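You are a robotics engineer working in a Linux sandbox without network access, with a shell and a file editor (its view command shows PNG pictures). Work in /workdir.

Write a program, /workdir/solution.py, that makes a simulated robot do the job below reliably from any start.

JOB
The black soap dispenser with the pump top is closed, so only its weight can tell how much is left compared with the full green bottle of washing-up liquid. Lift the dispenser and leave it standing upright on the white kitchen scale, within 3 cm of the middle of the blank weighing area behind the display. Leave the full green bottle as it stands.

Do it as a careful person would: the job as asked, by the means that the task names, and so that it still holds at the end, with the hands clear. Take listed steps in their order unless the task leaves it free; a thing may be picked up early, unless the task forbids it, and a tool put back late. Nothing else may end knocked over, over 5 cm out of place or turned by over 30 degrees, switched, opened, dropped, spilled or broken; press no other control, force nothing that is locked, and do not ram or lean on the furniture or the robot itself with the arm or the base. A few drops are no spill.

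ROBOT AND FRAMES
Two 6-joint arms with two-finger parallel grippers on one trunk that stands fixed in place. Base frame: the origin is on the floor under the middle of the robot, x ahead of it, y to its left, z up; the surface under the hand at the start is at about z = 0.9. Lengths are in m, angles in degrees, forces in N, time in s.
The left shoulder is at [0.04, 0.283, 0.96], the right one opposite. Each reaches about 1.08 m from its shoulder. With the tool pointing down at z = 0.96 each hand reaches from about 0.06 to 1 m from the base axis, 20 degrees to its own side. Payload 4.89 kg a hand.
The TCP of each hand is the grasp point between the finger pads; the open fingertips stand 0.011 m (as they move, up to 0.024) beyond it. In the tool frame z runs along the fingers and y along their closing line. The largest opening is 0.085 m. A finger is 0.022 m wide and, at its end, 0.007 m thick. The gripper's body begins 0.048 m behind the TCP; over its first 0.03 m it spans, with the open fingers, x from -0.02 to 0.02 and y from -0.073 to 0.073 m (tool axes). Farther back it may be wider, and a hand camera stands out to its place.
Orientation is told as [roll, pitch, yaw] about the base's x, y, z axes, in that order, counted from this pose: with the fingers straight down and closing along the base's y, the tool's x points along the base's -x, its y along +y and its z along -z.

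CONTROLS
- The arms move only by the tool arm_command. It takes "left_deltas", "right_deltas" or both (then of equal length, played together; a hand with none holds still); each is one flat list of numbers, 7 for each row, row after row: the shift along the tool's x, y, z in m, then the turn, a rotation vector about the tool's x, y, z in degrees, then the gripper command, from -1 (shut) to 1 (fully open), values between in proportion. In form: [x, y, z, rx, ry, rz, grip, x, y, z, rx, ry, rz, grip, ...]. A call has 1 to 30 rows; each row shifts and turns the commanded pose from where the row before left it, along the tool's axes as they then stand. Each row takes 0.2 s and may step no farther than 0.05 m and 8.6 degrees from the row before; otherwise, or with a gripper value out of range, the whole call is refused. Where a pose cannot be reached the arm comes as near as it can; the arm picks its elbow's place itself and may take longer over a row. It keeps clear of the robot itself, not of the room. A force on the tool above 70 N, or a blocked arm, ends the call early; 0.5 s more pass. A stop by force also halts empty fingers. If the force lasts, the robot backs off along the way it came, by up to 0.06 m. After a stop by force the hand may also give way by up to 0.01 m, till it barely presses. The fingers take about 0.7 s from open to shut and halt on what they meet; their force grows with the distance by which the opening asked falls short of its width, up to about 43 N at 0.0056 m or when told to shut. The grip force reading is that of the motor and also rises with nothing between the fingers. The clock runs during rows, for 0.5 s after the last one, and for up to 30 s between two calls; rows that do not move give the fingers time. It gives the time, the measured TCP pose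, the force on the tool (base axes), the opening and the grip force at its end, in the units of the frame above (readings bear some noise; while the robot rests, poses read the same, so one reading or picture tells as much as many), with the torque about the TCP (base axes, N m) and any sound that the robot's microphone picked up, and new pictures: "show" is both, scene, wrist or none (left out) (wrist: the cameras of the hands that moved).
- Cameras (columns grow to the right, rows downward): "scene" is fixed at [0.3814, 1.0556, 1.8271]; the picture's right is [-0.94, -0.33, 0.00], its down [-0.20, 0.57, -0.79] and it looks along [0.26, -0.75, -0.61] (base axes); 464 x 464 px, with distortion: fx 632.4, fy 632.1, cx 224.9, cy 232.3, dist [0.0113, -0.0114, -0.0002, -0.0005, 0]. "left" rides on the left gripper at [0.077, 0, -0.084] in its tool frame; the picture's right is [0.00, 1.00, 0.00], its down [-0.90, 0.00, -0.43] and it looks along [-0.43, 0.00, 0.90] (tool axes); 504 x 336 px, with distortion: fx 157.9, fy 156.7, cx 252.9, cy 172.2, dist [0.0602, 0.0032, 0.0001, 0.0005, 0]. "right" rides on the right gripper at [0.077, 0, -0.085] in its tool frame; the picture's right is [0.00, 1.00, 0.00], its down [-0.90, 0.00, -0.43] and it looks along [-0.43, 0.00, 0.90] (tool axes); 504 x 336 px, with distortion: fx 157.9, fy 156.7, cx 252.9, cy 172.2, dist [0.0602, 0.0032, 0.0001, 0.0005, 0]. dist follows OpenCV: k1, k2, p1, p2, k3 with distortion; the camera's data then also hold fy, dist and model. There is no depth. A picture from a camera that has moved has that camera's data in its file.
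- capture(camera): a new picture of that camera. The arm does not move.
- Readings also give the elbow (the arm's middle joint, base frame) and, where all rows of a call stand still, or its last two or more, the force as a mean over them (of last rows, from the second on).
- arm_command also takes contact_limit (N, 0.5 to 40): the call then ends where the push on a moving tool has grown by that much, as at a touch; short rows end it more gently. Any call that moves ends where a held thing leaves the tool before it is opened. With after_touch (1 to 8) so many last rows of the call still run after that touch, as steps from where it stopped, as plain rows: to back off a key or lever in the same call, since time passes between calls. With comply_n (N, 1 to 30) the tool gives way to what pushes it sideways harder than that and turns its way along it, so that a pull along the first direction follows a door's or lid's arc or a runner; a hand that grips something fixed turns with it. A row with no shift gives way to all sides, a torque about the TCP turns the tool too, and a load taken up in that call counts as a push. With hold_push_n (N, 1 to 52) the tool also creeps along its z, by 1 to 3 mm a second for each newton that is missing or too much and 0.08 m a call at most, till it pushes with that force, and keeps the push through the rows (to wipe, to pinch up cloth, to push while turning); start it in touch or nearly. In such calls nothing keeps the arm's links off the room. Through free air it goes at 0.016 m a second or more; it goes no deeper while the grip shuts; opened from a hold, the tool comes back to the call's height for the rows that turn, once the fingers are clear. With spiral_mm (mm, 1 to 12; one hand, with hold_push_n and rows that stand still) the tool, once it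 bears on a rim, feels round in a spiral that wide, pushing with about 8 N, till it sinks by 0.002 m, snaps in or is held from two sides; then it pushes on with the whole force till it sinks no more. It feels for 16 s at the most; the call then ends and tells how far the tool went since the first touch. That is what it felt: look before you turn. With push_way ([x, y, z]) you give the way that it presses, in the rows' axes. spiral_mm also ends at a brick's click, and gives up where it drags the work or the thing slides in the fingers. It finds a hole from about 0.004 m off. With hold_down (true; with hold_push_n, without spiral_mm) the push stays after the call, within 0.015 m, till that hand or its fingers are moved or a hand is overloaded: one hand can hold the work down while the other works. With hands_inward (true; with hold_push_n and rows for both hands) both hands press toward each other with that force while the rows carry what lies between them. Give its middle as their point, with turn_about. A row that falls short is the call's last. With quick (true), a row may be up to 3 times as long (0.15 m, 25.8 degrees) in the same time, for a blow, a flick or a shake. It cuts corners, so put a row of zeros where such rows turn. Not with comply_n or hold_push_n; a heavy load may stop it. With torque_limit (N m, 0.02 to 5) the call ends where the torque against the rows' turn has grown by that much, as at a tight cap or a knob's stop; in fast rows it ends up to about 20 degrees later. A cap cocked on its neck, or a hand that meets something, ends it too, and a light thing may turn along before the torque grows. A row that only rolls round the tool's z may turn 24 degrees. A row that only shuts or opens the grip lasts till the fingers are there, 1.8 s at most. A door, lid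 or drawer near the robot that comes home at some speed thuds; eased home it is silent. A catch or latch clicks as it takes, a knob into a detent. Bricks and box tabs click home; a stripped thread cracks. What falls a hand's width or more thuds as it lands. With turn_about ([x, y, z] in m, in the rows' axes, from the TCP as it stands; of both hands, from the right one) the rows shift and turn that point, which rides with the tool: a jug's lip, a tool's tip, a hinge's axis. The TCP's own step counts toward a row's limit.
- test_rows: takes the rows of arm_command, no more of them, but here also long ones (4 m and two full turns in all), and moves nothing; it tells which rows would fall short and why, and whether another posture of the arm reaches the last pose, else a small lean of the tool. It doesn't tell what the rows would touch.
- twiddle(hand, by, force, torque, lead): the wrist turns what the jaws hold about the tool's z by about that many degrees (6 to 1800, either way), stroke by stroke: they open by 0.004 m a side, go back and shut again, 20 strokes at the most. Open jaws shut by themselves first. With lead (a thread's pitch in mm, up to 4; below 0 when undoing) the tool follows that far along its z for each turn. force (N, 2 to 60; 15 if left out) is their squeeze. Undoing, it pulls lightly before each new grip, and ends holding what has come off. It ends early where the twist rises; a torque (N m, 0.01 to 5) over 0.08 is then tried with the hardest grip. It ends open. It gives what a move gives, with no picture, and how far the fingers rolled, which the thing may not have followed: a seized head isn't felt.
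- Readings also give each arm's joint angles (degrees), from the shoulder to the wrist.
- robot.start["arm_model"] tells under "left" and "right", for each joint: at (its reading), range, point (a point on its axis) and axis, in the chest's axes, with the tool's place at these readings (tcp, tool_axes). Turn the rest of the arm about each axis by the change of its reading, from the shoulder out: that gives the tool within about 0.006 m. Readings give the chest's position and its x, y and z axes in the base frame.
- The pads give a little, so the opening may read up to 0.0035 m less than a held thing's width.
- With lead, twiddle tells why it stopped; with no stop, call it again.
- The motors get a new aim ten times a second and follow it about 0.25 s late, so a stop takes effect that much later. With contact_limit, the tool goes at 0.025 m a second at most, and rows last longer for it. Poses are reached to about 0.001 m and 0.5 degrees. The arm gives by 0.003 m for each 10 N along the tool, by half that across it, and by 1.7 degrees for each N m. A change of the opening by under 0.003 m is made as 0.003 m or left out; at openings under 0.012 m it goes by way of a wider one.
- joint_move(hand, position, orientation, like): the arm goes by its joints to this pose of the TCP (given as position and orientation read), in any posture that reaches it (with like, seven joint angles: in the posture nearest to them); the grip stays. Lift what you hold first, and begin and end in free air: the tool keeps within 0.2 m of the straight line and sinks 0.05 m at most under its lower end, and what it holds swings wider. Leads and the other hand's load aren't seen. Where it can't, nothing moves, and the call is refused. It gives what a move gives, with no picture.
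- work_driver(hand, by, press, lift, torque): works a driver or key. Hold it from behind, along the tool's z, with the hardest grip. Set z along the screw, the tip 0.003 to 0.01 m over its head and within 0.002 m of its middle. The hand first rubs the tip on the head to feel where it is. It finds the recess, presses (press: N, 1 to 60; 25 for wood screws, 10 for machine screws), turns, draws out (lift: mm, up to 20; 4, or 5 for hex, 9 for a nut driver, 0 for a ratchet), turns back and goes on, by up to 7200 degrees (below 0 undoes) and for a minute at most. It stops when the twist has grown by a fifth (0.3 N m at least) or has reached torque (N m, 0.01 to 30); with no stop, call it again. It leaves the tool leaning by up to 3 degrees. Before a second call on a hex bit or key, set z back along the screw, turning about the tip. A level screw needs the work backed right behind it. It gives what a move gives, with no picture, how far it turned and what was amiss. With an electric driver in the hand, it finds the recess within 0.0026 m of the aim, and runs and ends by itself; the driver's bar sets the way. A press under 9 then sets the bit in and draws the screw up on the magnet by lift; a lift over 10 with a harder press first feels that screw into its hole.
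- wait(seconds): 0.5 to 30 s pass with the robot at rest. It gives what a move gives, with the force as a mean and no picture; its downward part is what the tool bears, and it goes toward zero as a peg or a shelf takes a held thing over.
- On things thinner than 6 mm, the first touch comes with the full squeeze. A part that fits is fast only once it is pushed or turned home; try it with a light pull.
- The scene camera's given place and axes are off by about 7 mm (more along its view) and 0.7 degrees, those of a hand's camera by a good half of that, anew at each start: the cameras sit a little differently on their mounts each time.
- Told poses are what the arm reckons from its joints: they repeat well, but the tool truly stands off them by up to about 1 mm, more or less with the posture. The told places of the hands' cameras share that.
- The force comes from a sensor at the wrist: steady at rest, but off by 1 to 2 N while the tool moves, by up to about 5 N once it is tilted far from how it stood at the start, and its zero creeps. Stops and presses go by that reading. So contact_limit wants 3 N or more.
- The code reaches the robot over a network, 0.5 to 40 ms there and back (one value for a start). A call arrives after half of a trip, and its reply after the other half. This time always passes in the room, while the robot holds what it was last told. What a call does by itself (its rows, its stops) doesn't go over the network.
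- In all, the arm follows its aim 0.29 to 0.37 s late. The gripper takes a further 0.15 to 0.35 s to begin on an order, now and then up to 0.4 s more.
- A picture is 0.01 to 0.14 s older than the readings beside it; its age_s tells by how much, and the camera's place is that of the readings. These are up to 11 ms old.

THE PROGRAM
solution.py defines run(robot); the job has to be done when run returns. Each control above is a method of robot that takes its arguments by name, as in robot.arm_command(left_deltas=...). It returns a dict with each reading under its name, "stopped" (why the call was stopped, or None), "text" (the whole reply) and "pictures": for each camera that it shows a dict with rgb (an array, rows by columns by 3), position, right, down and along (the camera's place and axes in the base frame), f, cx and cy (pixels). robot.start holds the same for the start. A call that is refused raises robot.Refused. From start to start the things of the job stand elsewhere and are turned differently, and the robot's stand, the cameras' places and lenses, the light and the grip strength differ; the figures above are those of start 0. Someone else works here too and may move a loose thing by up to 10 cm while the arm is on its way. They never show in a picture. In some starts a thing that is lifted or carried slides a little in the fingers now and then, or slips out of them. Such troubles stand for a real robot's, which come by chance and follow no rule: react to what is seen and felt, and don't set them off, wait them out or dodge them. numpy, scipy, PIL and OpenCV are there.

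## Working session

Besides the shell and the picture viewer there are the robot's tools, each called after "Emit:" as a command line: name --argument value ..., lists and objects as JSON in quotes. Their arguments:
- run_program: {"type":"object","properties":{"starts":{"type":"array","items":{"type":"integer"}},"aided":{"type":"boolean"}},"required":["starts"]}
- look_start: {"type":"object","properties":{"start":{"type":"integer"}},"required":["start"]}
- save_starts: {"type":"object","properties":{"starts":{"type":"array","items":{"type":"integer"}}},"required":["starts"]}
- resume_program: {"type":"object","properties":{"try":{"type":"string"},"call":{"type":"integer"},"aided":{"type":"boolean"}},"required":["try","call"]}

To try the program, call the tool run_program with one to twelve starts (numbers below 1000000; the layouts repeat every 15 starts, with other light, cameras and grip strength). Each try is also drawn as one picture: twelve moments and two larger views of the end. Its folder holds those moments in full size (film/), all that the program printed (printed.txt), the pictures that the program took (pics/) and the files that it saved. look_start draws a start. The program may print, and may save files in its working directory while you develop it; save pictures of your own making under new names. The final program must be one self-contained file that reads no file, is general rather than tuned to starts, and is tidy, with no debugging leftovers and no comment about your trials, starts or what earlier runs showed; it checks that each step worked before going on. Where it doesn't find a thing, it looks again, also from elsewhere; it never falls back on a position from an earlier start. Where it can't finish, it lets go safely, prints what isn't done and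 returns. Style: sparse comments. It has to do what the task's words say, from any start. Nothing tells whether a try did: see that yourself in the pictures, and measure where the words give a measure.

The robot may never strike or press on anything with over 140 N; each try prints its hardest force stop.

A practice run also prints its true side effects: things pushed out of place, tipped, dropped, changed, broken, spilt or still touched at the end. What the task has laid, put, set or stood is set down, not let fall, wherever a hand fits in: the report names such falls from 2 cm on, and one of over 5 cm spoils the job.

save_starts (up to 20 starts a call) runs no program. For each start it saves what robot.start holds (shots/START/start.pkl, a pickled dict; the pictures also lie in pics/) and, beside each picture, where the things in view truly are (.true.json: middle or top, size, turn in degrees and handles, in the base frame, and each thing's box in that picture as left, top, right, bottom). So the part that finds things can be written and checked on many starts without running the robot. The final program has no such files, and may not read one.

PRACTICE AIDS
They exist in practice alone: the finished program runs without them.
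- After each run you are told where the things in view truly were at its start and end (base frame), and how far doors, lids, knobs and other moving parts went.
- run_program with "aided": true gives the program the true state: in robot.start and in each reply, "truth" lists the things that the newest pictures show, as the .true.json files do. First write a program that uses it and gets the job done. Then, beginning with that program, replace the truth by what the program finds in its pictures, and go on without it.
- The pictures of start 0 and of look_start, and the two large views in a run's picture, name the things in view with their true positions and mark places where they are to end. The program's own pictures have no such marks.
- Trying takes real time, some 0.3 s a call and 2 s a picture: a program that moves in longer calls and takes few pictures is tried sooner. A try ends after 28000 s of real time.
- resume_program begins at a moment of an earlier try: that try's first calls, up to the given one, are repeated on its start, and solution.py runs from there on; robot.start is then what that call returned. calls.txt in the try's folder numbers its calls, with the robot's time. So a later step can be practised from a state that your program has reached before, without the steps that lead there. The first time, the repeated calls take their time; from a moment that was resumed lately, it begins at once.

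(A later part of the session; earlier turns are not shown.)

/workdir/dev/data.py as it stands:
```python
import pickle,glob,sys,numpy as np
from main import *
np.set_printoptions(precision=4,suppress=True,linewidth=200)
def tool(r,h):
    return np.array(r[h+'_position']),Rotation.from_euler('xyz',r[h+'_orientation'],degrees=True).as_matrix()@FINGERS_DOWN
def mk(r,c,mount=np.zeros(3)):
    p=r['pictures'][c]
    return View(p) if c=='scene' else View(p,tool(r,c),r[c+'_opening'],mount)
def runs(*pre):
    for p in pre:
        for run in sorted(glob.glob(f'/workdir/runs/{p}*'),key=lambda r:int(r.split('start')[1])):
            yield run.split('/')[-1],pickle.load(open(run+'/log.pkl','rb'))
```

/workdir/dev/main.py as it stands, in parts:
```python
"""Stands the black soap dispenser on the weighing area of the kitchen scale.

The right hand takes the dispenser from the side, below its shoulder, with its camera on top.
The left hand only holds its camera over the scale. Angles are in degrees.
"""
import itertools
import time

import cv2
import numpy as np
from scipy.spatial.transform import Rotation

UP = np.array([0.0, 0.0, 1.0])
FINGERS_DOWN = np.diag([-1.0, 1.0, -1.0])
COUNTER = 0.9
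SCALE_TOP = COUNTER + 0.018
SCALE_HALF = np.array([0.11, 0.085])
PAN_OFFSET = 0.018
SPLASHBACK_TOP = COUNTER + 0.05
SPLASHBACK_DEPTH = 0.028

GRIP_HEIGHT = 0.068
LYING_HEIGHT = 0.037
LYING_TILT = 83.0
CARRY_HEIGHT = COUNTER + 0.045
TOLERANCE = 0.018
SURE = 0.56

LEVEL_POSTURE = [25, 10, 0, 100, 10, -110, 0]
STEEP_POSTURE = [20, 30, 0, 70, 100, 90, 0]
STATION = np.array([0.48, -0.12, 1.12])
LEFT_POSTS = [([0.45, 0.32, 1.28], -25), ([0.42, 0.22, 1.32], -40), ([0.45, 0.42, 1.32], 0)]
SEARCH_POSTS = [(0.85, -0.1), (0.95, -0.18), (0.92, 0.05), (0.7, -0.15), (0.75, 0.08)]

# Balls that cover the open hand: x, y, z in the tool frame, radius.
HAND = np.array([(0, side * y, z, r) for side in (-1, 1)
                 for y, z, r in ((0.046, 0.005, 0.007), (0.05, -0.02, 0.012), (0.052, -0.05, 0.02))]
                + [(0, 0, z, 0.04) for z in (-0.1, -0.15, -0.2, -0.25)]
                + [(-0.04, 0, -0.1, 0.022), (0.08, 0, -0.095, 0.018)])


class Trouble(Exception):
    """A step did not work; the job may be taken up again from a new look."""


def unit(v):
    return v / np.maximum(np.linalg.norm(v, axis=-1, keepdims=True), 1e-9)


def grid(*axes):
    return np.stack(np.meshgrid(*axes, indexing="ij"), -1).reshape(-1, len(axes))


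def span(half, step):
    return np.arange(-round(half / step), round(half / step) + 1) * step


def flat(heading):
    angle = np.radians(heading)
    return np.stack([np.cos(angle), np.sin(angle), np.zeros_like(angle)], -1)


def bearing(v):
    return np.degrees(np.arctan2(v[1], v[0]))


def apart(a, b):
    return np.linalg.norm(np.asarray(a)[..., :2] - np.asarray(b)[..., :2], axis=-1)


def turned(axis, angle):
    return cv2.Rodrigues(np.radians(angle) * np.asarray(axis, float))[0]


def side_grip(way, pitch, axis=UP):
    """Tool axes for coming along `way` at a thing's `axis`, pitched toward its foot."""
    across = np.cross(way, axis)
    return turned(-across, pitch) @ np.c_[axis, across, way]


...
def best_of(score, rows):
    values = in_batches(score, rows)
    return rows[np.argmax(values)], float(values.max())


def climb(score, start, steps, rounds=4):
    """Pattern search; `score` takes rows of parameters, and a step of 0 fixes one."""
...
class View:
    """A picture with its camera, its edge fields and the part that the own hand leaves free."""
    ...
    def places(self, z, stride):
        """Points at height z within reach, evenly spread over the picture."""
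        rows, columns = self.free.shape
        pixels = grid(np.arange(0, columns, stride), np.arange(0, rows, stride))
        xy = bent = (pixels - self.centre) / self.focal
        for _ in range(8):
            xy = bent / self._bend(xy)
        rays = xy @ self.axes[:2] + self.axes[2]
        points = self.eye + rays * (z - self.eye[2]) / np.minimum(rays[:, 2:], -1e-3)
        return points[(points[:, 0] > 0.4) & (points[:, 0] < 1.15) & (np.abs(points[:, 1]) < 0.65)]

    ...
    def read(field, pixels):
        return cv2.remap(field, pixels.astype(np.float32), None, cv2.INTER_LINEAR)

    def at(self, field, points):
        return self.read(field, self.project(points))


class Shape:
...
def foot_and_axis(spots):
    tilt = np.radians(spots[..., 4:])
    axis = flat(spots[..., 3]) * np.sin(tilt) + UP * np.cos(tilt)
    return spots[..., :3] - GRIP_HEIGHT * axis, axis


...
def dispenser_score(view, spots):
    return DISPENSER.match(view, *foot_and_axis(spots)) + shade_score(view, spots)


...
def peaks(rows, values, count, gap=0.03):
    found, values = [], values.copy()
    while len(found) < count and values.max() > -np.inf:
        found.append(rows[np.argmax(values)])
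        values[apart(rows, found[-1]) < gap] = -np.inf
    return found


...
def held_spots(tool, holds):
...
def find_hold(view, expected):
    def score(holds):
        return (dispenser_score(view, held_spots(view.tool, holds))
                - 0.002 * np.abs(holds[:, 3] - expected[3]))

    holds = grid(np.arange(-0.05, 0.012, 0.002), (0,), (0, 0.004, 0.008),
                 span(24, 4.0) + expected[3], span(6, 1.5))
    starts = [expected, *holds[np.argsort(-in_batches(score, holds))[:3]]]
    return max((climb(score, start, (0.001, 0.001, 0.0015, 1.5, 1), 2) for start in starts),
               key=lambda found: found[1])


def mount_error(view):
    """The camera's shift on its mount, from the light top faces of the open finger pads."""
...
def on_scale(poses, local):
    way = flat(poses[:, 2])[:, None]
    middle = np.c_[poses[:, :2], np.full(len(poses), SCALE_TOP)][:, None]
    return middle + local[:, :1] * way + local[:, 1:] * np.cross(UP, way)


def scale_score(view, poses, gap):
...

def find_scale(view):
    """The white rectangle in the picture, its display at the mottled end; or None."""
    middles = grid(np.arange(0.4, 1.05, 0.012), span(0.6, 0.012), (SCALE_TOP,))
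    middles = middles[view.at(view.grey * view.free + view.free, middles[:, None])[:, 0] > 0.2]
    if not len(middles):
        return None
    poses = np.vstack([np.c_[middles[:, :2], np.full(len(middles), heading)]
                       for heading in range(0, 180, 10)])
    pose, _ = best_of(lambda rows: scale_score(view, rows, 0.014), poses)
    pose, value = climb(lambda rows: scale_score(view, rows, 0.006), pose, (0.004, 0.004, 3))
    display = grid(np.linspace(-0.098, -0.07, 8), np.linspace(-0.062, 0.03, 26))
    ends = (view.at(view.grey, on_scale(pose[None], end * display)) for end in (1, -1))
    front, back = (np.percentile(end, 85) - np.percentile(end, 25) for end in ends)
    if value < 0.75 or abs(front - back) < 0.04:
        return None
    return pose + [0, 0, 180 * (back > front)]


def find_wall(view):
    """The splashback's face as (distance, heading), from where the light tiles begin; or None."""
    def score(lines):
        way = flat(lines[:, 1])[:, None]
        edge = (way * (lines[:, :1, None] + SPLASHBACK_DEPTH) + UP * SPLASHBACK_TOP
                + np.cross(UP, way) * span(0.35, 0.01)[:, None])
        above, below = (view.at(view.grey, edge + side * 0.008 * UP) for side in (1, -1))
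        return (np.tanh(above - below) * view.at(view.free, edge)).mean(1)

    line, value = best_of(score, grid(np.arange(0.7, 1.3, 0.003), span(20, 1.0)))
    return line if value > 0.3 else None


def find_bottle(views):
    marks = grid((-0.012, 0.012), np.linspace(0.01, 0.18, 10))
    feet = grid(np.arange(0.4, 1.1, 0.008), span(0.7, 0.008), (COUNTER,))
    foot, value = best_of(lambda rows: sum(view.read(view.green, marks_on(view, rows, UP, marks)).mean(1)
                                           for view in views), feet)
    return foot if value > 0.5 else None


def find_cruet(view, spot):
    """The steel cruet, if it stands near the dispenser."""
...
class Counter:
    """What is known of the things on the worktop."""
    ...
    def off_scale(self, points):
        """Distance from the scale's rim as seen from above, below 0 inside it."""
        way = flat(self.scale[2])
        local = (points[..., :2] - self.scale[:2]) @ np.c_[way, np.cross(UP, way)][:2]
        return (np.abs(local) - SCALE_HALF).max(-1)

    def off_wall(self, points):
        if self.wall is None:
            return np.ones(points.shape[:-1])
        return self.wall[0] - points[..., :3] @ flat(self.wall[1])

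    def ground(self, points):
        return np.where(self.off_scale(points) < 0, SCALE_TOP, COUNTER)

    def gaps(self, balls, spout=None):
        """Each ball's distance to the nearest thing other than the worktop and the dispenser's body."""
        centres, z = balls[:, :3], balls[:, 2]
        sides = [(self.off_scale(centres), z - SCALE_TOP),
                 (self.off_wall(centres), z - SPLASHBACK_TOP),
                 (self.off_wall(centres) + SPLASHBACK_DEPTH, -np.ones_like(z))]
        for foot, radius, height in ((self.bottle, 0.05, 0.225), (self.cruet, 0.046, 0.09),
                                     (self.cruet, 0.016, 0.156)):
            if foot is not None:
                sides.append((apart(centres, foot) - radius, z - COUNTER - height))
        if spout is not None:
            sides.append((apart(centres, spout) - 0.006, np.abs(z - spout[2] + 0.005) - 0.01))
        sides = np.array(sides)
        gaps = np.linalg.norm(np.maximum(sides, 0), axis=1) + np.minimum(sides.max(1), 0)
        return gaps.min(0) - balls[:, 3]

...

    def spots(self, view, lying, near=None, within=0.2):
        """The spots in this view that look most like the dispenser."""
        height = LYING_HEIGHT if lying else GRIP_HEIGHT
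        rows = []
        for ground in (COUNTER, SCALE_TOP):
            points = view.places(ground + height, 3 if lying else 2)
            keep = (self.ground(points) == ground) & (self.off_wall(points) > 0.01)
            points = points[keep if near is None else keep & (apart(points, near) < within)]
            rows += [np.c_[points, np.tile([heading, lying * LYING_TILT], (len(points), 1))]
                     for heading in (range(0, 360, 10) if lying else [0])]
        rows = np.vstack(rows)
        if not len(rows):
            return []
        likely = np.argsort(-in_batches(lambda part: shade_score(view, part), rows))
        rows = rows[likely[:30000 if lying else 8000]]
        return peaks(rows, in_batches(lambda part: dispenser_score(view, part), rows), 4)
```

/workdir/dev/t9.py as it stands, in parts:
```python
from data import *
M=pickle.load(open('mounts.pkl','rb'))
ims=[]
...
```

View /workdir/dev/v.png

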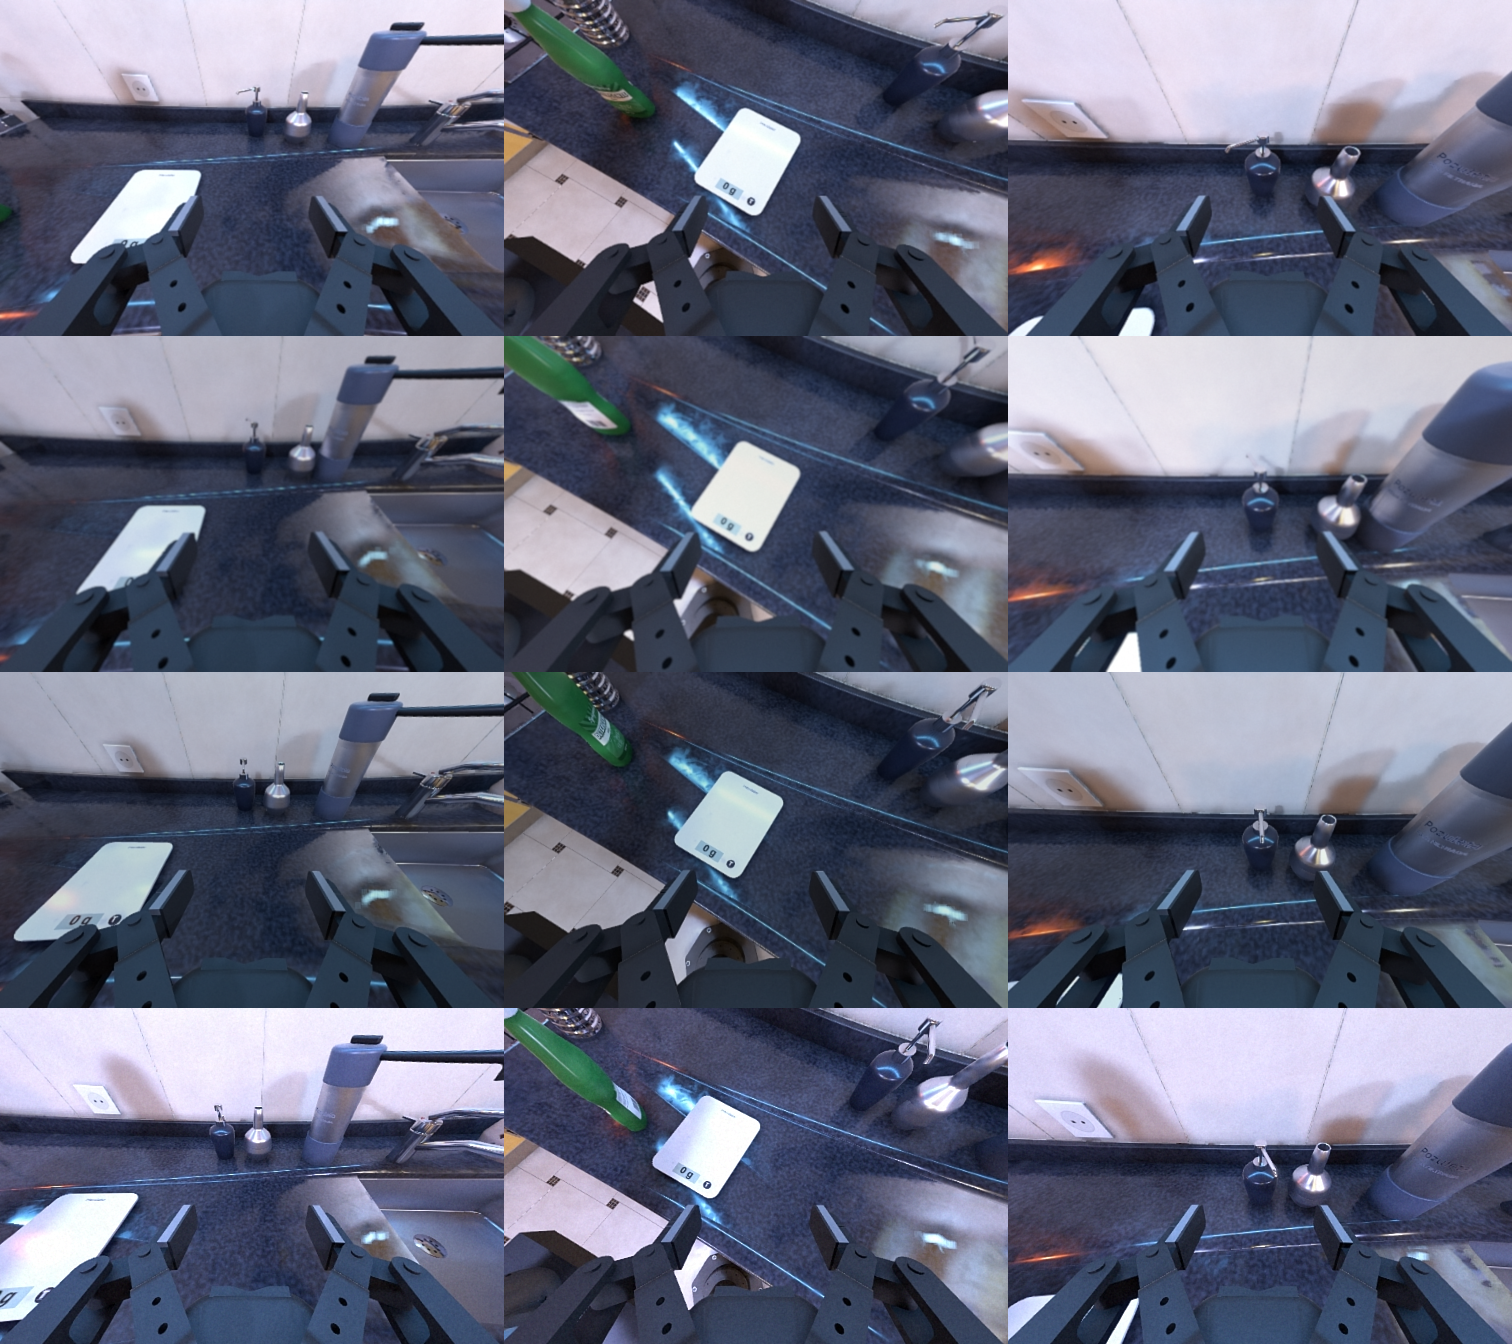

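```bash
cd /workdir/dev; cp main.py main_v0.py; python - <<'E'
s=open('main.py').read()
head=s[:s.index('class Trouble')]
new_head='''"""Stands the black soap dispenser on the weighing area of the kitchen scale.

The right hand takes the dispenser from the side, below its shoulder, with its camera on top.
The left hand only holds its camera over the scale. Angles are in degrees.
"""
import itertools

import cv2
import numpy as np
from scipy.spatial.transform import Rotation

UP = np.array([0.0, 0.0, 1.0])
FINGERS_DOWN = np.diag([-1.0, 1.0, -1.0])
RIGHT_BASE = np.array([0.06, -0.42])
LEVEL_POSTURE = [25, 10, 0, 100, 10, -110, 0]
CAMERAS = ("right", "left", "scene")

COUNTER = 0.9
SCALE_TOP = COUNTER + 0.018
SCALE_HALF = np.array([0.11, 0.085])
PAN_OFFSET = 0.018
SPLASHBACK_TOP = COUNTER + 0.05
SPLASHBACK_DEPTH = 0.028

GRIP_HEIGHT = 0.068
LYING_HEIGHT = 0.037
LYING_TILT = 83.0
CLEARANCE = 0.018
TOLERANCE = 0.018
ATTEMPTS = 12

# Scores of the dispenser's fit: enough to find it, and enough to keep track of it.
SURE = 0.56
STILL_THERE = 0.42

FLIGHT_HEIGHT = 1.12
STATION = np.array([0.48, -0.12, FLIGHT_HEIGHT])
LEFT_POSTS = [((0.45, 0.34, 1.28), -25), ((0.42, 0.24, 1.34), -40), ((0.45, 0.44, 1.34), 0)]
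SEARCH_POSTS = [((0.48, -0.12), 0), ((0.64, -0.04), -10), ((0.62, -0.18), 15), ((0.46, 0.0), -25)]

# Balls that cover the open hand: x, y, z in the tool frame, radius.
HAND = np.array([(0, side * y, z, r) for side in (-1, 1)
                 for y, z, r in ((0.046, 0.005, 0.007), (0.05, -0.02, 0.012), (0.052, -0.05, 0.02))]
                + [(0, 0, z, 0.04) for z in (-0.1, -0.15, -0.2, -0.25)]
                + [(-0.04, 0, -0.1, 0.022), (0.08, 0, -0.095, 0.018)])


'''
s=s.replace(head,new_head)
s=s.replace("span(24, 4.0) + expected[3]","span(12, 4.0) + expected[3]")

old=s[s.index("def find_scale"):s.index("def find_wall")]
s=s.replace(old,'''def fit_scale(view):
    """The scale's white rectangle, either end first, and its score."""
    middles = grid(np.arange(0.4, 1.05, 0.012), span(0.6, 0.012), (SCALE_TOP,))
    light = view.at(view.grey * view.free + view.free, middles[:, None])[:, 0]
    middles = middles[light >= min(0.2, light.max())]
    poses = np.vstack([np.c_[middles[:, :2], np.full(len(middles), heading)]
                       for heading in range(0, 180, 10)])
    pose, _ = best_of(lambda rows: scale_score(view, rows, 0.014), poses)
    return climb(lambda rows: scale_score(view, rows, 0.006), pose, (0.004, 0.004, 3))


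def find_scale(view):
    """The scale's pose, its display at the mottled end; or None."""
    pose, value = fit_scale(view)
    display = grid(np.linspace(-0.098, -0.07, 8), np.linspace(-0.062, 0.03, 26))
    ends = (view.at(view.grey, on_scale(pose[None], end * display)) for end in (1, -1))
    front, back = (np.percentile(end, 85) - np.percentile(end, 25) for end in ends)
    if value < 0.75 or abs(front - back) < 0.04:
        return None
    return pose + [0, 0, 180 * (back > front)]


def scale_change(view, pose):
    """By how much the scale has left a pose that it had in the same camera."""
    found, value = fit_scale(view)
    if value < max(0.7, scale_score(view, pose[None], 0.006)[0] + 0.15):
        return np.zeros(3)
    return np.r_[(found - pose)[:2], (found[2] - pose[2] + 90) % 180 - 90]


''')

old=s[s.index("    def gaps(self"):s.index("    def spots(self")]
s=s.replace(old,'''    def flat_place(self, foot):
        """The nearest place where the dispenser does not stand on the scale's rim."""
        places = foot + grid(span(0.06, 0.005), span(0.06, 0.005), (0,))
        places = places[np.abs(self.off_scale(places)) > 0.035]
        place = places[np.argmin(apart(places, foot))]
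        return np.r_[place[:2], self.ground(place)]

    def gaps(self, centres, radii):
        """Each ball's distance to the nearest thing other than the worktop and the dispenser."""
        z = centres[..., 2]
        sides = [(self.off_scale(centres), z - SCALE_TOP),
                 (self.off_wall(centres), z - SPLASHBACK_TOP),
                 (self.off_wall(centres) + SPLASHBACK_DEPTH, -np.ones_like(z))]
        for foot, radius, height in ((self.bottle, 0.05, 0.225), (self.cruet, 0.046, 0.09),
                                     (self.cruet, 0.016, 0.156)):
            if foot is not None:
                sides.append((apart(centres, foot) - radius, z - COUNTER - height))
        sides = np.array(sides)
        gaps = np.linalg.norm(np.maximum(sides, 0), axis=1) + np.minimum(sides.max(1), 0)
        return gaps.min(0) - radii

    def crowding(self, poses):
        """How near the open hand comes to other things in these poses: 0 with room, 1 in touch."""
        centres = np.array([position + HAND[:, :3] @ axes.T for position, axes in poses])
        return (np.maximum(0, 1 - self.gaps(centres, HAND[:, 3]).min(1) / 0.015) ** 2).mean()

''')
s+='''
    def likely_spots(self, views, lying):
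        """The spots that several views speak for, the likeliest first."""
        around = grid(span(0.024, 0.003), span(0.024, 0.003), (0,), (0,), (0,))
        spots = np.array([spot for view in views for spot in self.spots(view, lying)]).reshape(-1, 5)
        support = np.array([sum(max(0, dispenser_score(view, spot + around).max() - 0.3) for view in views)
                            for spot in spots])
        return peaks(spots, np.where(support > 0.25, support, -np.inf), 2, gap=0.06)


class Rig:
    """The robot's hands and cameras. A pose is a position and the tool's axes as columns."""

    def __init__(self, robot):
        self.robot = robot
        self.readings = dict(robot.start)
        self.grips = {"left": 1.0, "right": 1.0}
        self.mounts = {"left": np.zeros(3), "right": np.zeros(3)}

    def call(self, control, **arguments):
        """Runs a control and tells why it was stopped, or None."""
        try:
            self.readings.update(getattr(self.robot, control)(**arguments))
        except self.robot.Refused as refusal:
            raise Trouble(f"{control} was refused: {refusal}") from refusal
        return self.readings["stopped"]

    def pose(self, hand="right"):
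        turn = Rotation.from_euler("xyz", self.readings[hand + "_orientation"], degrees=True)
        return np.array(self.readings[hand + "_position"]), turn.as_matrix() @ FINGERS_DOWN

    def way(self):
        return flat(bearing(self.pose()[1][:, 2]))

    def opening(self):
        return self.readings["right_opening"]

    def view(self, camera):
        self.call("capture", camera=camera)
        picture = self.readings["pictures"][camera]
        if camera == "scene":
            return View(picture)
        return View(picture, self.pose(camera), self.readings[camera + "_opening"], self.mounts[camera])

    def rows(self, start, end, hand, step):
        shift = (end[0] - start[0]) @ start[1]
        turn = Rotation.from_matrix(start[1].T @ end[1]).as_rotvec(degrees=True)
        count = int(max(np.linalg.norm(shift), np.linalg.norm(turn) / 200) / step) + 1
        return np.array([[*shift @ turned(turn, i / count) / count, *turn / count, self.grips[hand]]
                         for i in range(count)])

    def reaches(self, poses):
        rows = [self.rows(start, end, "right", 1.0) for start, end in zip([self.pose(), *poses], poses)]
        self.call("test_rows", right_deltas=np.vstack(rows).ravel().tolist())
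        return "every row is in reach" in self.readings["text"]

    def move(self, position, axes=None, hand="right", step=0.04, **options):
        """Moves in a straight line, `step` a row, and tells why it was stopped, or None."""
        start = self.pose(hand)
        rows = self.rows(start, (position, start[1] if axes is None else axes), hand, step)
        for first in range(0, len(rows), 30):
            deltas = {hand + "_deltas": rows[first:first + 30].ravel().tolist()}
            stopped = self.call("arm_command", **deltas, **options)
            if stopped:
                return stopped
        return None

    def go(self, position, axes=None, hand="right", **options):
        stopped = self.move(position, axes, hand, **options)
        if stopped or np.linalg.norm(self.pose(hand)[0] - position) > 0.006:
            raise Trouble(f"the {hand} hand did not arrive: {stopped or 'out of reach'}")

    def swing(self, position, axes, like):
        angles = Rotation.from_matrix(axes @ FINGERS_DOWN).as_euler("xyz", degrees=True)
        stopped = self.call("joint_move", hand="right", position=position.tolist(),
                            orientation=angles.tolist(), like=like)
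        if stopped:
            raise Trouble(f"the right arm did not change its posture: {stopped}")

    def grip(self, value):
        self.grips["right"] = value
        self.call("arm_command", right_deltas=[0.0] * 6 + [value])


class Job:
    def __init__(self, robot):
        self.rig = Rig(robot)
        self.counter = Counter()
        self.scale_from_left = None
        self.spot = None
        self.hold = None

    def survey(self):
        rig, counter = self.rig, self.counter
        for position, yaw in LEFT_POSTS:
            rig.go(np.array(position), turned(UP, yaw) @ turned((0, 1, 0), -25) @ FINGERS_DOWN, "left")
            self.scale_from_left = find_scale(rig.view("left"))
            if self.scale_from_left is not None:
                break
        else:
            raise Trouble("the scale was not found")

        rig.go(STATION + 0.05 * UP)
        rig.swing(STATION, side_grip(flat(0), 20), LEVEL_POSTURE)
        self.calibrate()
        views = [rig.view(camera) for camera in CAMERAS]
        counter.wall = find_wall(views[0])
        counter.bottle = find_bottle(views)

        x, y, _ = rough = self.scale_from_left
        rig.go(np.array([x - 0.1, min(y - 0.08, 0.05), FLIGHT_HEIGHT + 0.02]), side_grip(flat(30), 50))
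        counter.scale = rough + scale_change(rig.view("right"), rough, 0)

    def calibrate(self):
        """Finds how the right camera sits, turning the finger pads to the light if need be."""
        best = 0.45
        shift = np.zeros(3)
        for heading, pitch in ((0, 20), (0, 5), (25, 10), (-20, 10)):
            self.rig.go(STATION, side_grip(flat(heading), pitch))
            found, value = mount_error(self.rig.view("right"))
            if value > best:
                shift, best = found, value
            if best > 0.65:
                break
        self.rig.mounts["right"] = shift

    def watch_scale(self):
        change = scale_change(self.rig.view("left"), self.scale_from_left, 0.15)
        self.scale_from_left = self.scale_from_left + change
        self.counter.scale = self.counter.scale + change

    def rise(self):
        position = self.rig.pose()[0]
        if position[2] < FLIGHT_HEIGHT - 0.01:
            self.rig.go(np.r_[position[:2], FLIGHT_HEIGHT], side_grip(self.rig.way(), 25))

    @staticmethod
    def viewing_pose(spot, way):
        back = np.clip(spot[0] - 0.46, 0.12, 0.2)
        return spot[:3] - back * way + 0.06 * UP, side_grip(way, 10)

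    def plan(self, point, grips=((0, 4), (0.01, 6))):
        """The roomiest approach in reach to a standing dispenser: its way, rise and pitch."""
        easiest = bearing(point[:2] - RIGHT_BASE) - 25
        options = []
        for offset, (rise, pitch) in itertools.product(range(-40, 21, 10), grips):
            way = flat(easiest + offset)
            poses = [self.viewing_pose(point, way)]
            poses += [(point[:3] + rise * UP - back * way, side_grip(way, pitch))
                      for back in (0.08, 0.05, 0.025, 0)]
            cost = self.counter.crowding(poses) + 0.004 * abs(offset) + 10 * rise
            options.append((cost, poses, (way, rise, pitch)))
        for cost, poses, approach in sorted(options, key=lambda option: option[0]):
            if cost < 2 and self.rig.reaches(poses):
                return approach
        raise Trouble("there is no free approach in reach")

    def look(self, near, within, needed, lying=False):
        """The dispenser's spot as the right camera sees it near a place, or None."""
        view = self.rig.view("right")
        found = [sharpen(view, spot) for spot in self.counter.spots(view, lying, near, within)]
        spot, value = max(found, key=lambda pair: pair[1], default=(None, 0))
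        return spot if value >= needed else None

    def look_at_rest(self, near, lying=False):
        """As `look`, once two looks agree."""
        last = self.look(near, 0.2, SURE, lying)
        for _ in range(8):
            self.rig.call("wait", seconds=0.5)
            spot = self.look(near, 0.2, SURE, lying)
            if spot is None and last is None:
                break
            if spot is not None and last is not None and apart(spot, last) < 0.005:
                return spot
            last = spot
        return None

    def search(self):
        for place, heading in SEARCH_POSTS:
            self.rise()
            self.rig.go(np.r_[place, FLIGHT_HEIGHT], side_grip(flat(heading), 20))
            views = [self.rig.view(camera) for camera in CAMERAS]
            for rough in self.counter.likely_spots(views, False):
                self.rise()
                position, axes = self.viewing_pose(rough, self.plan(rough)[0])
                self.rig.go(np.r_[position[:2], FLIGHT_HEIGHT], side_grip(flat(bearing(axes[:, 2])), 25))
                self.rig.go(position, axes)
                spot = self.look_at_rest(rough)
                if spot is not None:
                    return spot
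        return None

    def grasp(self):
        rig, counter = self.rig, self.counter
        counter.cruet = find_cruet(rig.view("right"), self.spot)
        way, rise, pitch = self.plan(self.spot)
        axes = side_grip(way, pitch)
        rig.go(*self.viewing_pose(self.spot, way))
        for back, above, options in ((0.1, 0.02, {}), (0.05, 0, {}), (0.002, 0, {"contact_limit": 5})):
            rig.go(self.spot[:3] + (rise + above) * UP - back * way, axes, step=0.02, **options)
            spot = self.look(self.spot, 0.03, STILL_THERE + 0.06)
            if spot is None or np.any(np.abs((spot - self.spot)[:3] @ axes) > [1, 0.006, 0.016]):
                raise Trouble("the dispenser is not where it was")
            self.spot = spot
        rig.grip(-1)
        self.hold = np.array([-rise, 0, 0.003, pitch, 0])
        self.check_hold()

    def check_hold(self):
        """Updates the hold, and objects if the dispenser has slid far or left the fingers."""
        view = self.rig.view("right")
        hold, value = find_hold(view, self.hold)
        if self.rig.opening() < 0.05:
            self.hold = None
            raise Trouble("the dispenser is not in the hand")
        if value < STILL_THERE:
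            raise Trouble("the dispenser does not show in the hand as it should")
        self.hold, self.spot = hold, held_spots(view.tool, hold)
        if hold[0] < -0.016 or not -8 < hold[3] < 16:
            raise Trouble("the dispenser has slid in the fingers")

    def foot(self):
        return foot_and_axis(held_spots(self.rig.pose(), self.hold))[0]

    def pose_holding(self, foot, way):
        """The pose in which the held dispenser is upright with its foot there."""
        axes = turned(way, -self.hold[4]) @ side_grip(way, max(4, self.hold[3]))
        return foot - foot_and_axis(held_spots((np.zeros(3), axes), self.hold))[0], axes

    def carry(self):
        """Takes the dispenser to over the pan, low and in short stretches, checking the hold."""
        rig, counter = self.rig, self.counter
        self.watch_scale()
        counter.bottle = find_bottle([rig.view("left"), rig.view("scene")])
        heading = bearing(self.plan(counter.pan() + GRIP_HEIGHT * UP, [(0, 4)])[0])
        for _ in range(30):
            foot, pan = self.foot(), counter.pan()
            left = apart(foot, pan)
            share = 1 / np.ceil(left / 0.045 + 1e-6)
            goal = foot + share * (pan - foot)
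            goal[2] = (SCALE_TOP if counter.off_scale(goal) < 0.06 else COUNTER) + CLEARANCE
            if foot[2] < goal[2] - 0.008:
                goal[:2], share = foot[:2], 0
            elif left < 0.006:
                self.watch_scale()
                if apart(counter.pan(), pan) < 0.006:
                    return
                continue
            now = bearing(rig.way())
            rig.go(*self.pose_holding(goal, flat(now + share * (heading - now))), step=0.015)
            self.check_hold()
        raise Trouble("the dispenser did not get to the scale")

    def set_down(self, place):
        rig = self.rig
        if apart(self.foot(), place) > 0.008:
            for over in (self.foot(), place):
                rig.move(*self.pose_holding(np.r_[over[:2], SCALE_TOP + 0.01], rig.way()), step=0.01)
        position, axes = self.pose_holding(place + 0.007 * UP, rig.way())
        rig.move(position, axes, step=0.01)
        if not rig.move(position - 0.015 * UP, step=0.0015, contact_limit=4):
            print("The dispenser was not felt to touch down.")
        self.spot, self.hold = np.r_[place + GRIP_HEIGHT * UP, 0, 0], None

    def let_go(self):
        """Sets down what is held, opens the hand and draws it back to where it can look."""
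        rig = self.rig
        if self.hold is not None:
            self.set_down(self.counter.flat_place(self.foot()))
        if rig.grips["right"] < 1:
            rig.grip(1)
        position, way = rig.pose()[0], rig.way()
        if self.spot is not None and position[2] < FLIGHT_HEIGHT - 0.01:
            ahead = (self.spot[:3] - position) @ way
            if ahead < 0.075:
                rig.move(position - (0.08 - ahead) * way + 0.003 * UP, step=0.02)
            rig.move(*self.viewing_pose(np.r_[(position + ahead * way)[:2], self.spot[2]], way))

    def is_done(self):
        self.watch_scale()
        return apart(self.spot, self.counter.pan()) < TOLERANCE

    def attempt(self):
        """Looks where the dispenser is; tells whether it stands on the pan, else takes it there."""
        if self.spot is not None:
            self.spot = self.look_at_rest(self.spot)
        if self.spot is None:
            self.spot = self.search()
        if self.spot is None:
            raise Lost("the dispenser was not found")
        if self.is_done():
            return True
        self.grasp()
        self.carry()
        self.set_down(self.counter.pan())
        return False

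    def work(self):
        self.survey()
        for _ in range(ATTEMPTS):
            try:
                if self.attempt():
                    return
            except Trouble as trouble:
                print(f"Looking again: {trouble}.")
            self.let_go()
        raise Lost("no attempt left it there")


def run(robot):
    job = Job(robot)
    try:
        job.work()
        print("The dispenser stands on the middle of the scale's weighing area.")
    except (Trouble, Lost) as trouble:
        print(f"Not done: the dispenser is not known to stand on the scale; {trouble}.")
    try:
        job.let_go()
        job.rise()
    except Trouble as trouble:
        print(f"The right hand could not be drawn back: {trouble}.")
'''
s=s.replace('''def scale_change(view, pose):
    """By how much the scale has left a pose that it had in the same camera."""
    found, value = fit_scale(view)
    if value < max(0.7, scale_score(view, pose[None], 0.006)[0] + 0.15):''','''def scale_change(view, pose, margin):
    """What to add to the scale's pose, if another one fits this view better by the margin."""
    found, value = fit_scale(view)
    if value < max(0.7, scale_score(view, pose[None], 0.006)[0] + margin):''')
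s=s.replace('''def unit(v):''','''class Lost(Exception):
    """The job cannot be finished."""


def unit(v):''',1)
s=s.replace("while len(found) < count and values.max() > -np.inf:","while len(found) < count and np.isfinite(values).any():")
open('main.py','w').write(s)
E
cat > wrap.py <<'E'


# ---- development logging ----
import pickle, time
np.set_printoptions(precision=4, suppress=True, linewidth=200)
_run = run
_LOG = []; _T = {}; _OUT = None; _TAG = ['']
def _say(*a): print(*a, file=_OUT, flush=True)
def _truth():
    d = _T.get('soap dispenser')
    return (np.array(d['centre']), d['tilt']) if d else (np.full(3, np.nan), np.nan)
class _Proxy:
    def __init__(s, robot):
        s._r = robot; s.start = robot.start; s.Refused = robot.Refused; s.last = dict(robot.start); s.note(robot.start, 'start')
    def note(s, r, name):
        for t in (r.get('truth') or []): _T[t['name']] = t
        s.last.update(r)
        if r.get('pictures'): _LOG.append((_TAG[0], {k: v for k, v in s.last.items() if k != 'arm_model'}, dict(_T)))
    def __getattr__(s, name):
        def f(**kw):
            if 'HOOK' in globals(): HOOK(s, name, kw)
            r = getattr(s._r, name)(**kw); s.note(r, name)
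            if name in ('arm_command', 'joint_move') and 'left_deltas' not in kw:
                _say('  ', name[:5], r['time_s'], r['right_position'], 'F', r['right_wrist_force'], 'op', r['right_opening'], [round(x) for x in r['right_joint angles']], r['stopped'] or '', [l for l in r['text'].split('\n') if 'sound' in l or 'heard' in l] or '')
            if name == 'test_rows' and 'every row' not in r['text']: _say('   test', r['text'][:110])
            return r
        return f
def _trace(name, after=None):
    old = getattr(Job, name)
    def f(self, *a, **k):
        before = _TAG[0]; _TAG[0] = name
        if after is None: _say(name)
        try: r = old(self, *a, **k)
        except Trouble as t:
            if after: after(self, None, a)
            if not hasattr(t, 'said'): _say('TROUBLE', name, t); t.said = 1
            raise
        finally: _TAG[0] = before
        if after: after(self, r, a)
        return r
    setattr(Job, name, f)
def _err(spot):
    f, a = foot_and_axis(spot); c, tilt = _truth()
    return f'err {((f + 0.061 * a - c) * 1e3).round()} true {c} tilt {tilt}'
_V = []
_sh = sharpen
def sharpen(view, spot):
    r = _sh(view, spot); _V.append(round(r[1], 2)); return r
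_fh = find_hold
def find_hold(*a):
    r = _fh(*a); _V.append(round(r[1], 2)); return r
def _a_look(j, r, a):
    _say('LOOK', None if r is None else (r, _err(r)), sorted(_V)[::-1], '' if r is not None else _truth()); _V.clear()
def _a_hold(j, r, a):
    _say('HOLD', None if j.hold is None else (j.hold * [1e3, 1e3, 1e3, 1, 1]).round(), _err(j.spot), _V); _V.clear()
_trace('look', _a_look); _trace('check_hold', _a_hold)
_trace('plan', lambda j, r, a: _say('PLAN', a[0][:3], r and (round(bearing(r[0])), r[1:]), 'cruet', j.counter.cruet))
_trace('watch_scale', lambda j, r, a: _say('SCALE', j.counter.scale, _T.get('kitchen scale', {}).get('centre')))
_trace('calibrate', lambda j, r, a: _say('MOUNT', j.rig.mounts['right']))
for _n in ('survey', 'search', 'grasp', 'carry', 'set_down', 'let_go'): _trace(_n)
def run(robot):
    global _OUT
    _OUT = open('say.txt', 'w')
    try: _run(_Proxy(robot))
    finally: pickle.dump(_LOG, open('log.pkl', 'wb'))
E
cat > t11.py <<'E'
from data import *
M=pickle.load(open('mounts.pkl','rb'))
for name,log in runs('003','005','007'):
    L={}
    for t,r,T in log: L.setdefault(t,(r,T))
    r,T=L['survey']; m,ms=mount_error(mk(r,'right')); V=[mk(r,c,m if c=='right' else np.zeros(3)) for c in CAMERAS]
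    C=Counter(); C.scale=find_scale(V[1]); C.wall=find_wall(V[0]); t0=time.time()
    d=np.array(T['soap dispenser']['centre'])
    around = grid(span(0.024, 0.003), span(0.024, 0.003), (0,), (0,), (0,))
    print(name,round(ms,2),[(((s[:2]-d[:2])*1e3).round(),round(sum(max(0, dispenser_score(view, s + around).max() - 0.3) for view in V),2)) for s in C.likely_spots(V,False)],round(time.time()-t0,1))
E
sed -i 's/^import pickle,glob,sys,numpy as np/import pickle,glob,sys,time,numpy as np/' data.py; python t11.py; cat main.py wrap.py > ../solution.py
```

```text
003_start1 0.63 [(array([-16.,  20.]), np.float64(1.09))] 1.0
003_start2 0.74 [(array([1., 1.]), np.float64(0.58))] 1.0
003_start3 0.68 [(array([3., 6.]), np.float64(0.97))] 1.0
003_start4 0.74 [(array([-4., -2.]), np.float64(1.17))] 1.0
003_start5 0.74 [(array([-13.,   2.]), np.float64(1.15))] 1.0
003_start6 0.68 [(array([1., 4.]), np.float64(1.03))] 1.0
003_start7 0.75 [(array([-9., -5.]), np.float64(0.83))] 1.0
003_start8 0.76 [(array([ 7., -2.]), np.float64(1.41))] 1.0
005_start9 0.68 [(array([ 1., -8.]), np.float64(1.29))] 1.0
005_start10 0.74 [(array([-0., -3.]), np.float64(1.15)), (array([-51.,  59.]), np.float64(0.33))] 1.1
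005_start11 0.76 [(array([-1., -1.]), np.float64(1.02)), (array([   1., -478.]), np.float64(0.28))] 1.1
005_start12 0.69 [(array([-2.,  0.]), np.float64(1.1)), (array([-103., -119.]), np.float64(0.28))] 1.0
005_start13 0.69 [(array([-9., -2.]), np.float64(1.06))] 1.0
005_start14 0.66 [(array([-2.,  6.]), np.float64(0.88))] 1.0
005_start15 0.7 [(array([-6.,  5.]), np.float64(1.26))] 1.0
005_start17 0.76 [(array([  3., -10.]), np.float64(0.92))] 1.0
005_start18 0.7 [(array([-6.,  7.]), np.float64(1.03))] 1.0
005_start23 0.72 [(array([13., -7.]), np.float64(1.09))] 1.0
005_start27 0.65 [(array([7., 3.]), np.float64(1.01))] 1.0
005_start33 0.72 [(array([3., 2.]), np.float64(0.97))] 1.0
007_start0 0.68 [(array([-13.,   1.]), np.float64(0.99))] 1.0
007_start1 0.63 [(array([-5., 12.]), np.float64(1.1))] 1.0
007_start5 0.74 [(array([-2.,  3.]), np.float64(1.07))] 1.0
007_start8 0.77 [(array([9., 3.]), np.float64(1.31))] 1.0
```

```bash
cd /workdir/dev; sed -i 's/support > 0.25/support > 0.35/' main.py; python - <<'E'
s=open('main.py').read()
s=s.replace("        return points[(points[:, 0] > 0.4) & (points[:, 0] < 1.15) & (np.abs(points[:, 1]) < 0.65)]",
"        return points[np.all((points[:, :2] > (0.4, -0.38)) & (points[:, :2] < (1.15, 0.5)), axis=1)]")
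open('main.py','w').write(s)
E
cat main.py wrap.py > ../solution.py
```

```text
(no output)
```

Emit:
run_program --starts '[0,2,3,18]' --aided true

```text
start 0: the program ran to its end; ended at 59 s after 71 calls; force stops 0; side effects: none; picture: runs/008_start0/film.png
truly, at the start (base frame, m): soap dispenser middle [0.948, -0.128, 0.961], turned -154.0 degrees; kitchen scale pan top [0.638, 0.107, 0.918], turned -90.0 degrees; washing-up liquid middle [0.597, 0.414, 1.012], turned -67.0 degrees; kitchen scale middle [0.62, 0.107, 0.909], turned -90.0 degrees; kitchen scale tare button middle [0.534, 0.052, 0.919], slid to -0.0 (shut 0.0, open 0.002); soap pump middle [0.943, -0.118, 1.054], slid to -0.0 (shut 0.0, open 0.018); water filter lever middle [0.901, -0.44, 1.183], turned to 0.0 degrees (shut 0.0, open 80.0); oil cruet middle [0.915, -0.267, 0.977], turned -90.0 degrees
truly, at the end (base frame, m): soap dispenser middle [0.638, 0.108, 0.979], turned -130.0 degrees; kitchen scale pan top [0.638, 0.107, 0.918], turned -90.0 degrees; washing-up liquid middle [0.597, 0.414, 1.012], turned -67.0 degrees; soap pump middle [0.629, 0.115, 1.072], slid to -0.0 (shut 0.0, open 0.018); kitchen scale tare button middle [0.534, 0.052, 0.919], slid to -0.0 (shut 0.0, open 0.002); kitchen scale middle [0.62, 0.107, 0.909], turned -90.0 degrees; serving spoon middle [0.724, 0.582, 1.066], turned -119.0 degrees
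truly, parts that move: kitchen scale tare button slides from 0 (shut) to 2 (open) mm: -0 at the start, -0 to -0 on the way, -0 at the end; soap pump slides from 0 (shut) to 18 (open) mm: -0 at the start, -0 to -0 on the way, -0 at the end; water filter lever turns from 0 (shut) to 80 (open) degrees: 0 at the start, 0 to 0 on the way, 0 at the end; wide top drawer slides from 0 (shut) to 400 (open) mm: 0 at the start, 0 to 0 on the way, 0 at the end
The dispenser stands on the middle of the scale's weighing area.

start 2: the program ran to its end; ended at 55 s after 67 calls; force stops 0; side effects: none; picture: runs/008_start2/film.png
truly, at the start (base frame, m): soap dispenser middle [0.683, -0.044, 0.961], turned -96.0 degrees; kitchen scale pan top [0.588, 0.217, 0.918], turned -90.0 degrees; washing-up liquid middle [0.559, 0.53, 1.012], turned 90.0 degrees; soap pump middle [0.672, -0.043, 1.054], slid to -0.0 (shut 0.0, open 0.018); kitchen scale tare button middle [0.484, 0.162, 0.919], slid to -0.0 (shut 0.0, open 0.002); kitchen scale middle [0.57, 0.217, 0.909], turned -90.0 degrees
truly, at the end (base frame, m): soap dispenser middle [0.591, 0.217, 0.979], turned -74.0 degrees; kitchen scale pan top [0.588, 0.217, 0.918], turned -90.0 degrees; washing-up liquid middle [0.559, 0.53, 1.012], turned 90.0 degrees; soap pump middle [0.58, 0.214, 1.072], slid to -0.0 (shut 0.0, open 0.018); kitchen scale tare button middle [0.484, 0.162, 0.919], slid to -0.0 (shut 0.0, open 0.002); kitchen scale middle [0.57, 0.217, 0.909], turned -90.0 degrees
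truly, parts that move: soap pump slides from 0 (shut) to 18 (open) mm: -0 at the start, -0 to -0 on the way, -0 at the end; kitchen scale tare button slides from 0 (shut) to 2 (open) mm: -0 at the start, -0 to -0 on the way, -0 at the end; water filter lever turns from 0 (shut) to 80 (open) degrees: 0 at the start, 0 to 0 on the way, 0 at the end; wide top drawer slides from 0 (shut) to 400 (open) mm: 0 at the start, 0 to 0 on the way, 0 at the end
The dispenser stands on the middle of the scale's weighing area.

start 3: the program ran to its end; ended at 55 s after 67 calls; force stops 0; side effects: none; picture: runs/008_start3/film.png
truly, at the start (base frame, m): soap dispenser middle [0.822, -0.108, 0.961], turned -68.0 degrees; kitchen scale pan top [0.608, 0.12, 0.918], turned -90.0 degrees; washing-up liquid middle [0.612, 0.387, 1.012], turned -82.0 degrees; kitchen scale middle [0.59, 0.12, 0.909], turned -90.0 degrees; kitchen scale tare button middle [0.504, 0.065, 0.919], slid to -0.0 (shut 0.0, open 0.002); soap pump middle [0.812, -0.112, 1.054], slid to -0.0 (shut 0.0, open 0.018)
truly, at the end (base frame, m): soap dispenser middle [0.611, 0.123, 0.979], turned -45.0 degrees; kitchen scale pan top [0.608, 0.12, 0.918], turned -90.0 degrees; washing-up liquid middle [0.612, 0.387, 1.012], turned -82.0 degrees; soap pump middle [0.604, 0.115, 1.072], slid to -0.0 (shut 0.0, open 0.018); kitchen scale tare button middle [0.504, 0.065, 0.919], slid to -0.0 (shut 0.0, open 0.002); kitchen scale middle [0.59, 0.12, 0.909], turned -90.0 degrees
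truly, parts that move: kitchen scale tare button slides from 0 (shut) to 2 (open) mm: -0 at the start, -0 to -0 on the way, -0 at the end; soap pump slides from 0 (shut) to 18 (open) mm: -0 at the start, -0 to -0 on the way, -0 at the end; water filter lever turns from 0 (shut) to 80 (open) degrees: 0 at the start, 0 to 0 on the way, 0 at the end; wide top drawer slides from 0 (shut) to 400 (open) mm: 0 at the start, 0 to 0 on the way, 0 at the end
The dispenser stands on the middle of the scale's weighing area.

start 18: the program ran to its end; ended at 56 s after 69 calls; force stops 0; side effects: none; picture: runs/008_start18/film.png
truly, at the start (base frame, m): soap dispenser middle [0.822, -0.108, 0.961], turned -68.0 degrees; kitchen scale pan top [0.608, 0.12, 0.918], turned -90.0 degrees; washing-up liquid middle [0.612, 0.387, 1.012], turned -82.0 degrees; kitchen scale tare button middle [0.504, 0.065, 0.919], slid to -0.0 (shut 0.0, open 0.002); soap pump middle [0.812, -0.112, 1.054], slid to -0.0 (shut 0.0, open 0.018); kitchen scale middle [0.59, 0.12, 0.909], turned -90.0 degrees; water filter lever middle [0.901, -0.39, 1.183], turned to 0.0 degrees (shut 0.0, open 80.0); oil cruet middle [0.885, -0.254, 0.977], turned -90.0 degrees
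truly, at the end (base frame, m): soap dispenser middle [0.606, 0.121, 0.979], turned -44.0 degrees; kitchen scale pan top [0.608, 0.12, 0.918], turned -90.0 degrees; washing-up liquid middle [0.612, 0.387, 1.012], turned -82.0 degrees; soap pump middle [0.599, 0.113, 1.072], slid to -0.0 (shut 0.0, open 0.018); kitchen scale tare button middle [0.504, 0.065, 0.919], slid to -0.0 (shut 0.0, open 0.002); kitchen scale middle [0.59, 0.12, 0.909], turned -90.0 degrees
truly, parts that move: kitchen scale tare button slides from 0 (shut) to 2 (open) mm: -0 at the start, -0 to -0 on the way, -0 at the end; soap pump slides from 0 (shut) to 18 (open) mm: -0 at the start, -0 to -0 on the way, -0 at the end; water filter lever turns from 0 (shut) to 80 (open) degrees: 0 at the start, 0 to 0 on the way, 0 at the end; wide top drawer slides from 0 (shut) to 400 (open) mm: 0 at the start, 0 to 0 on the way, 0 at the end
The dispenser stands on the middle of the scale's weighing area.
```

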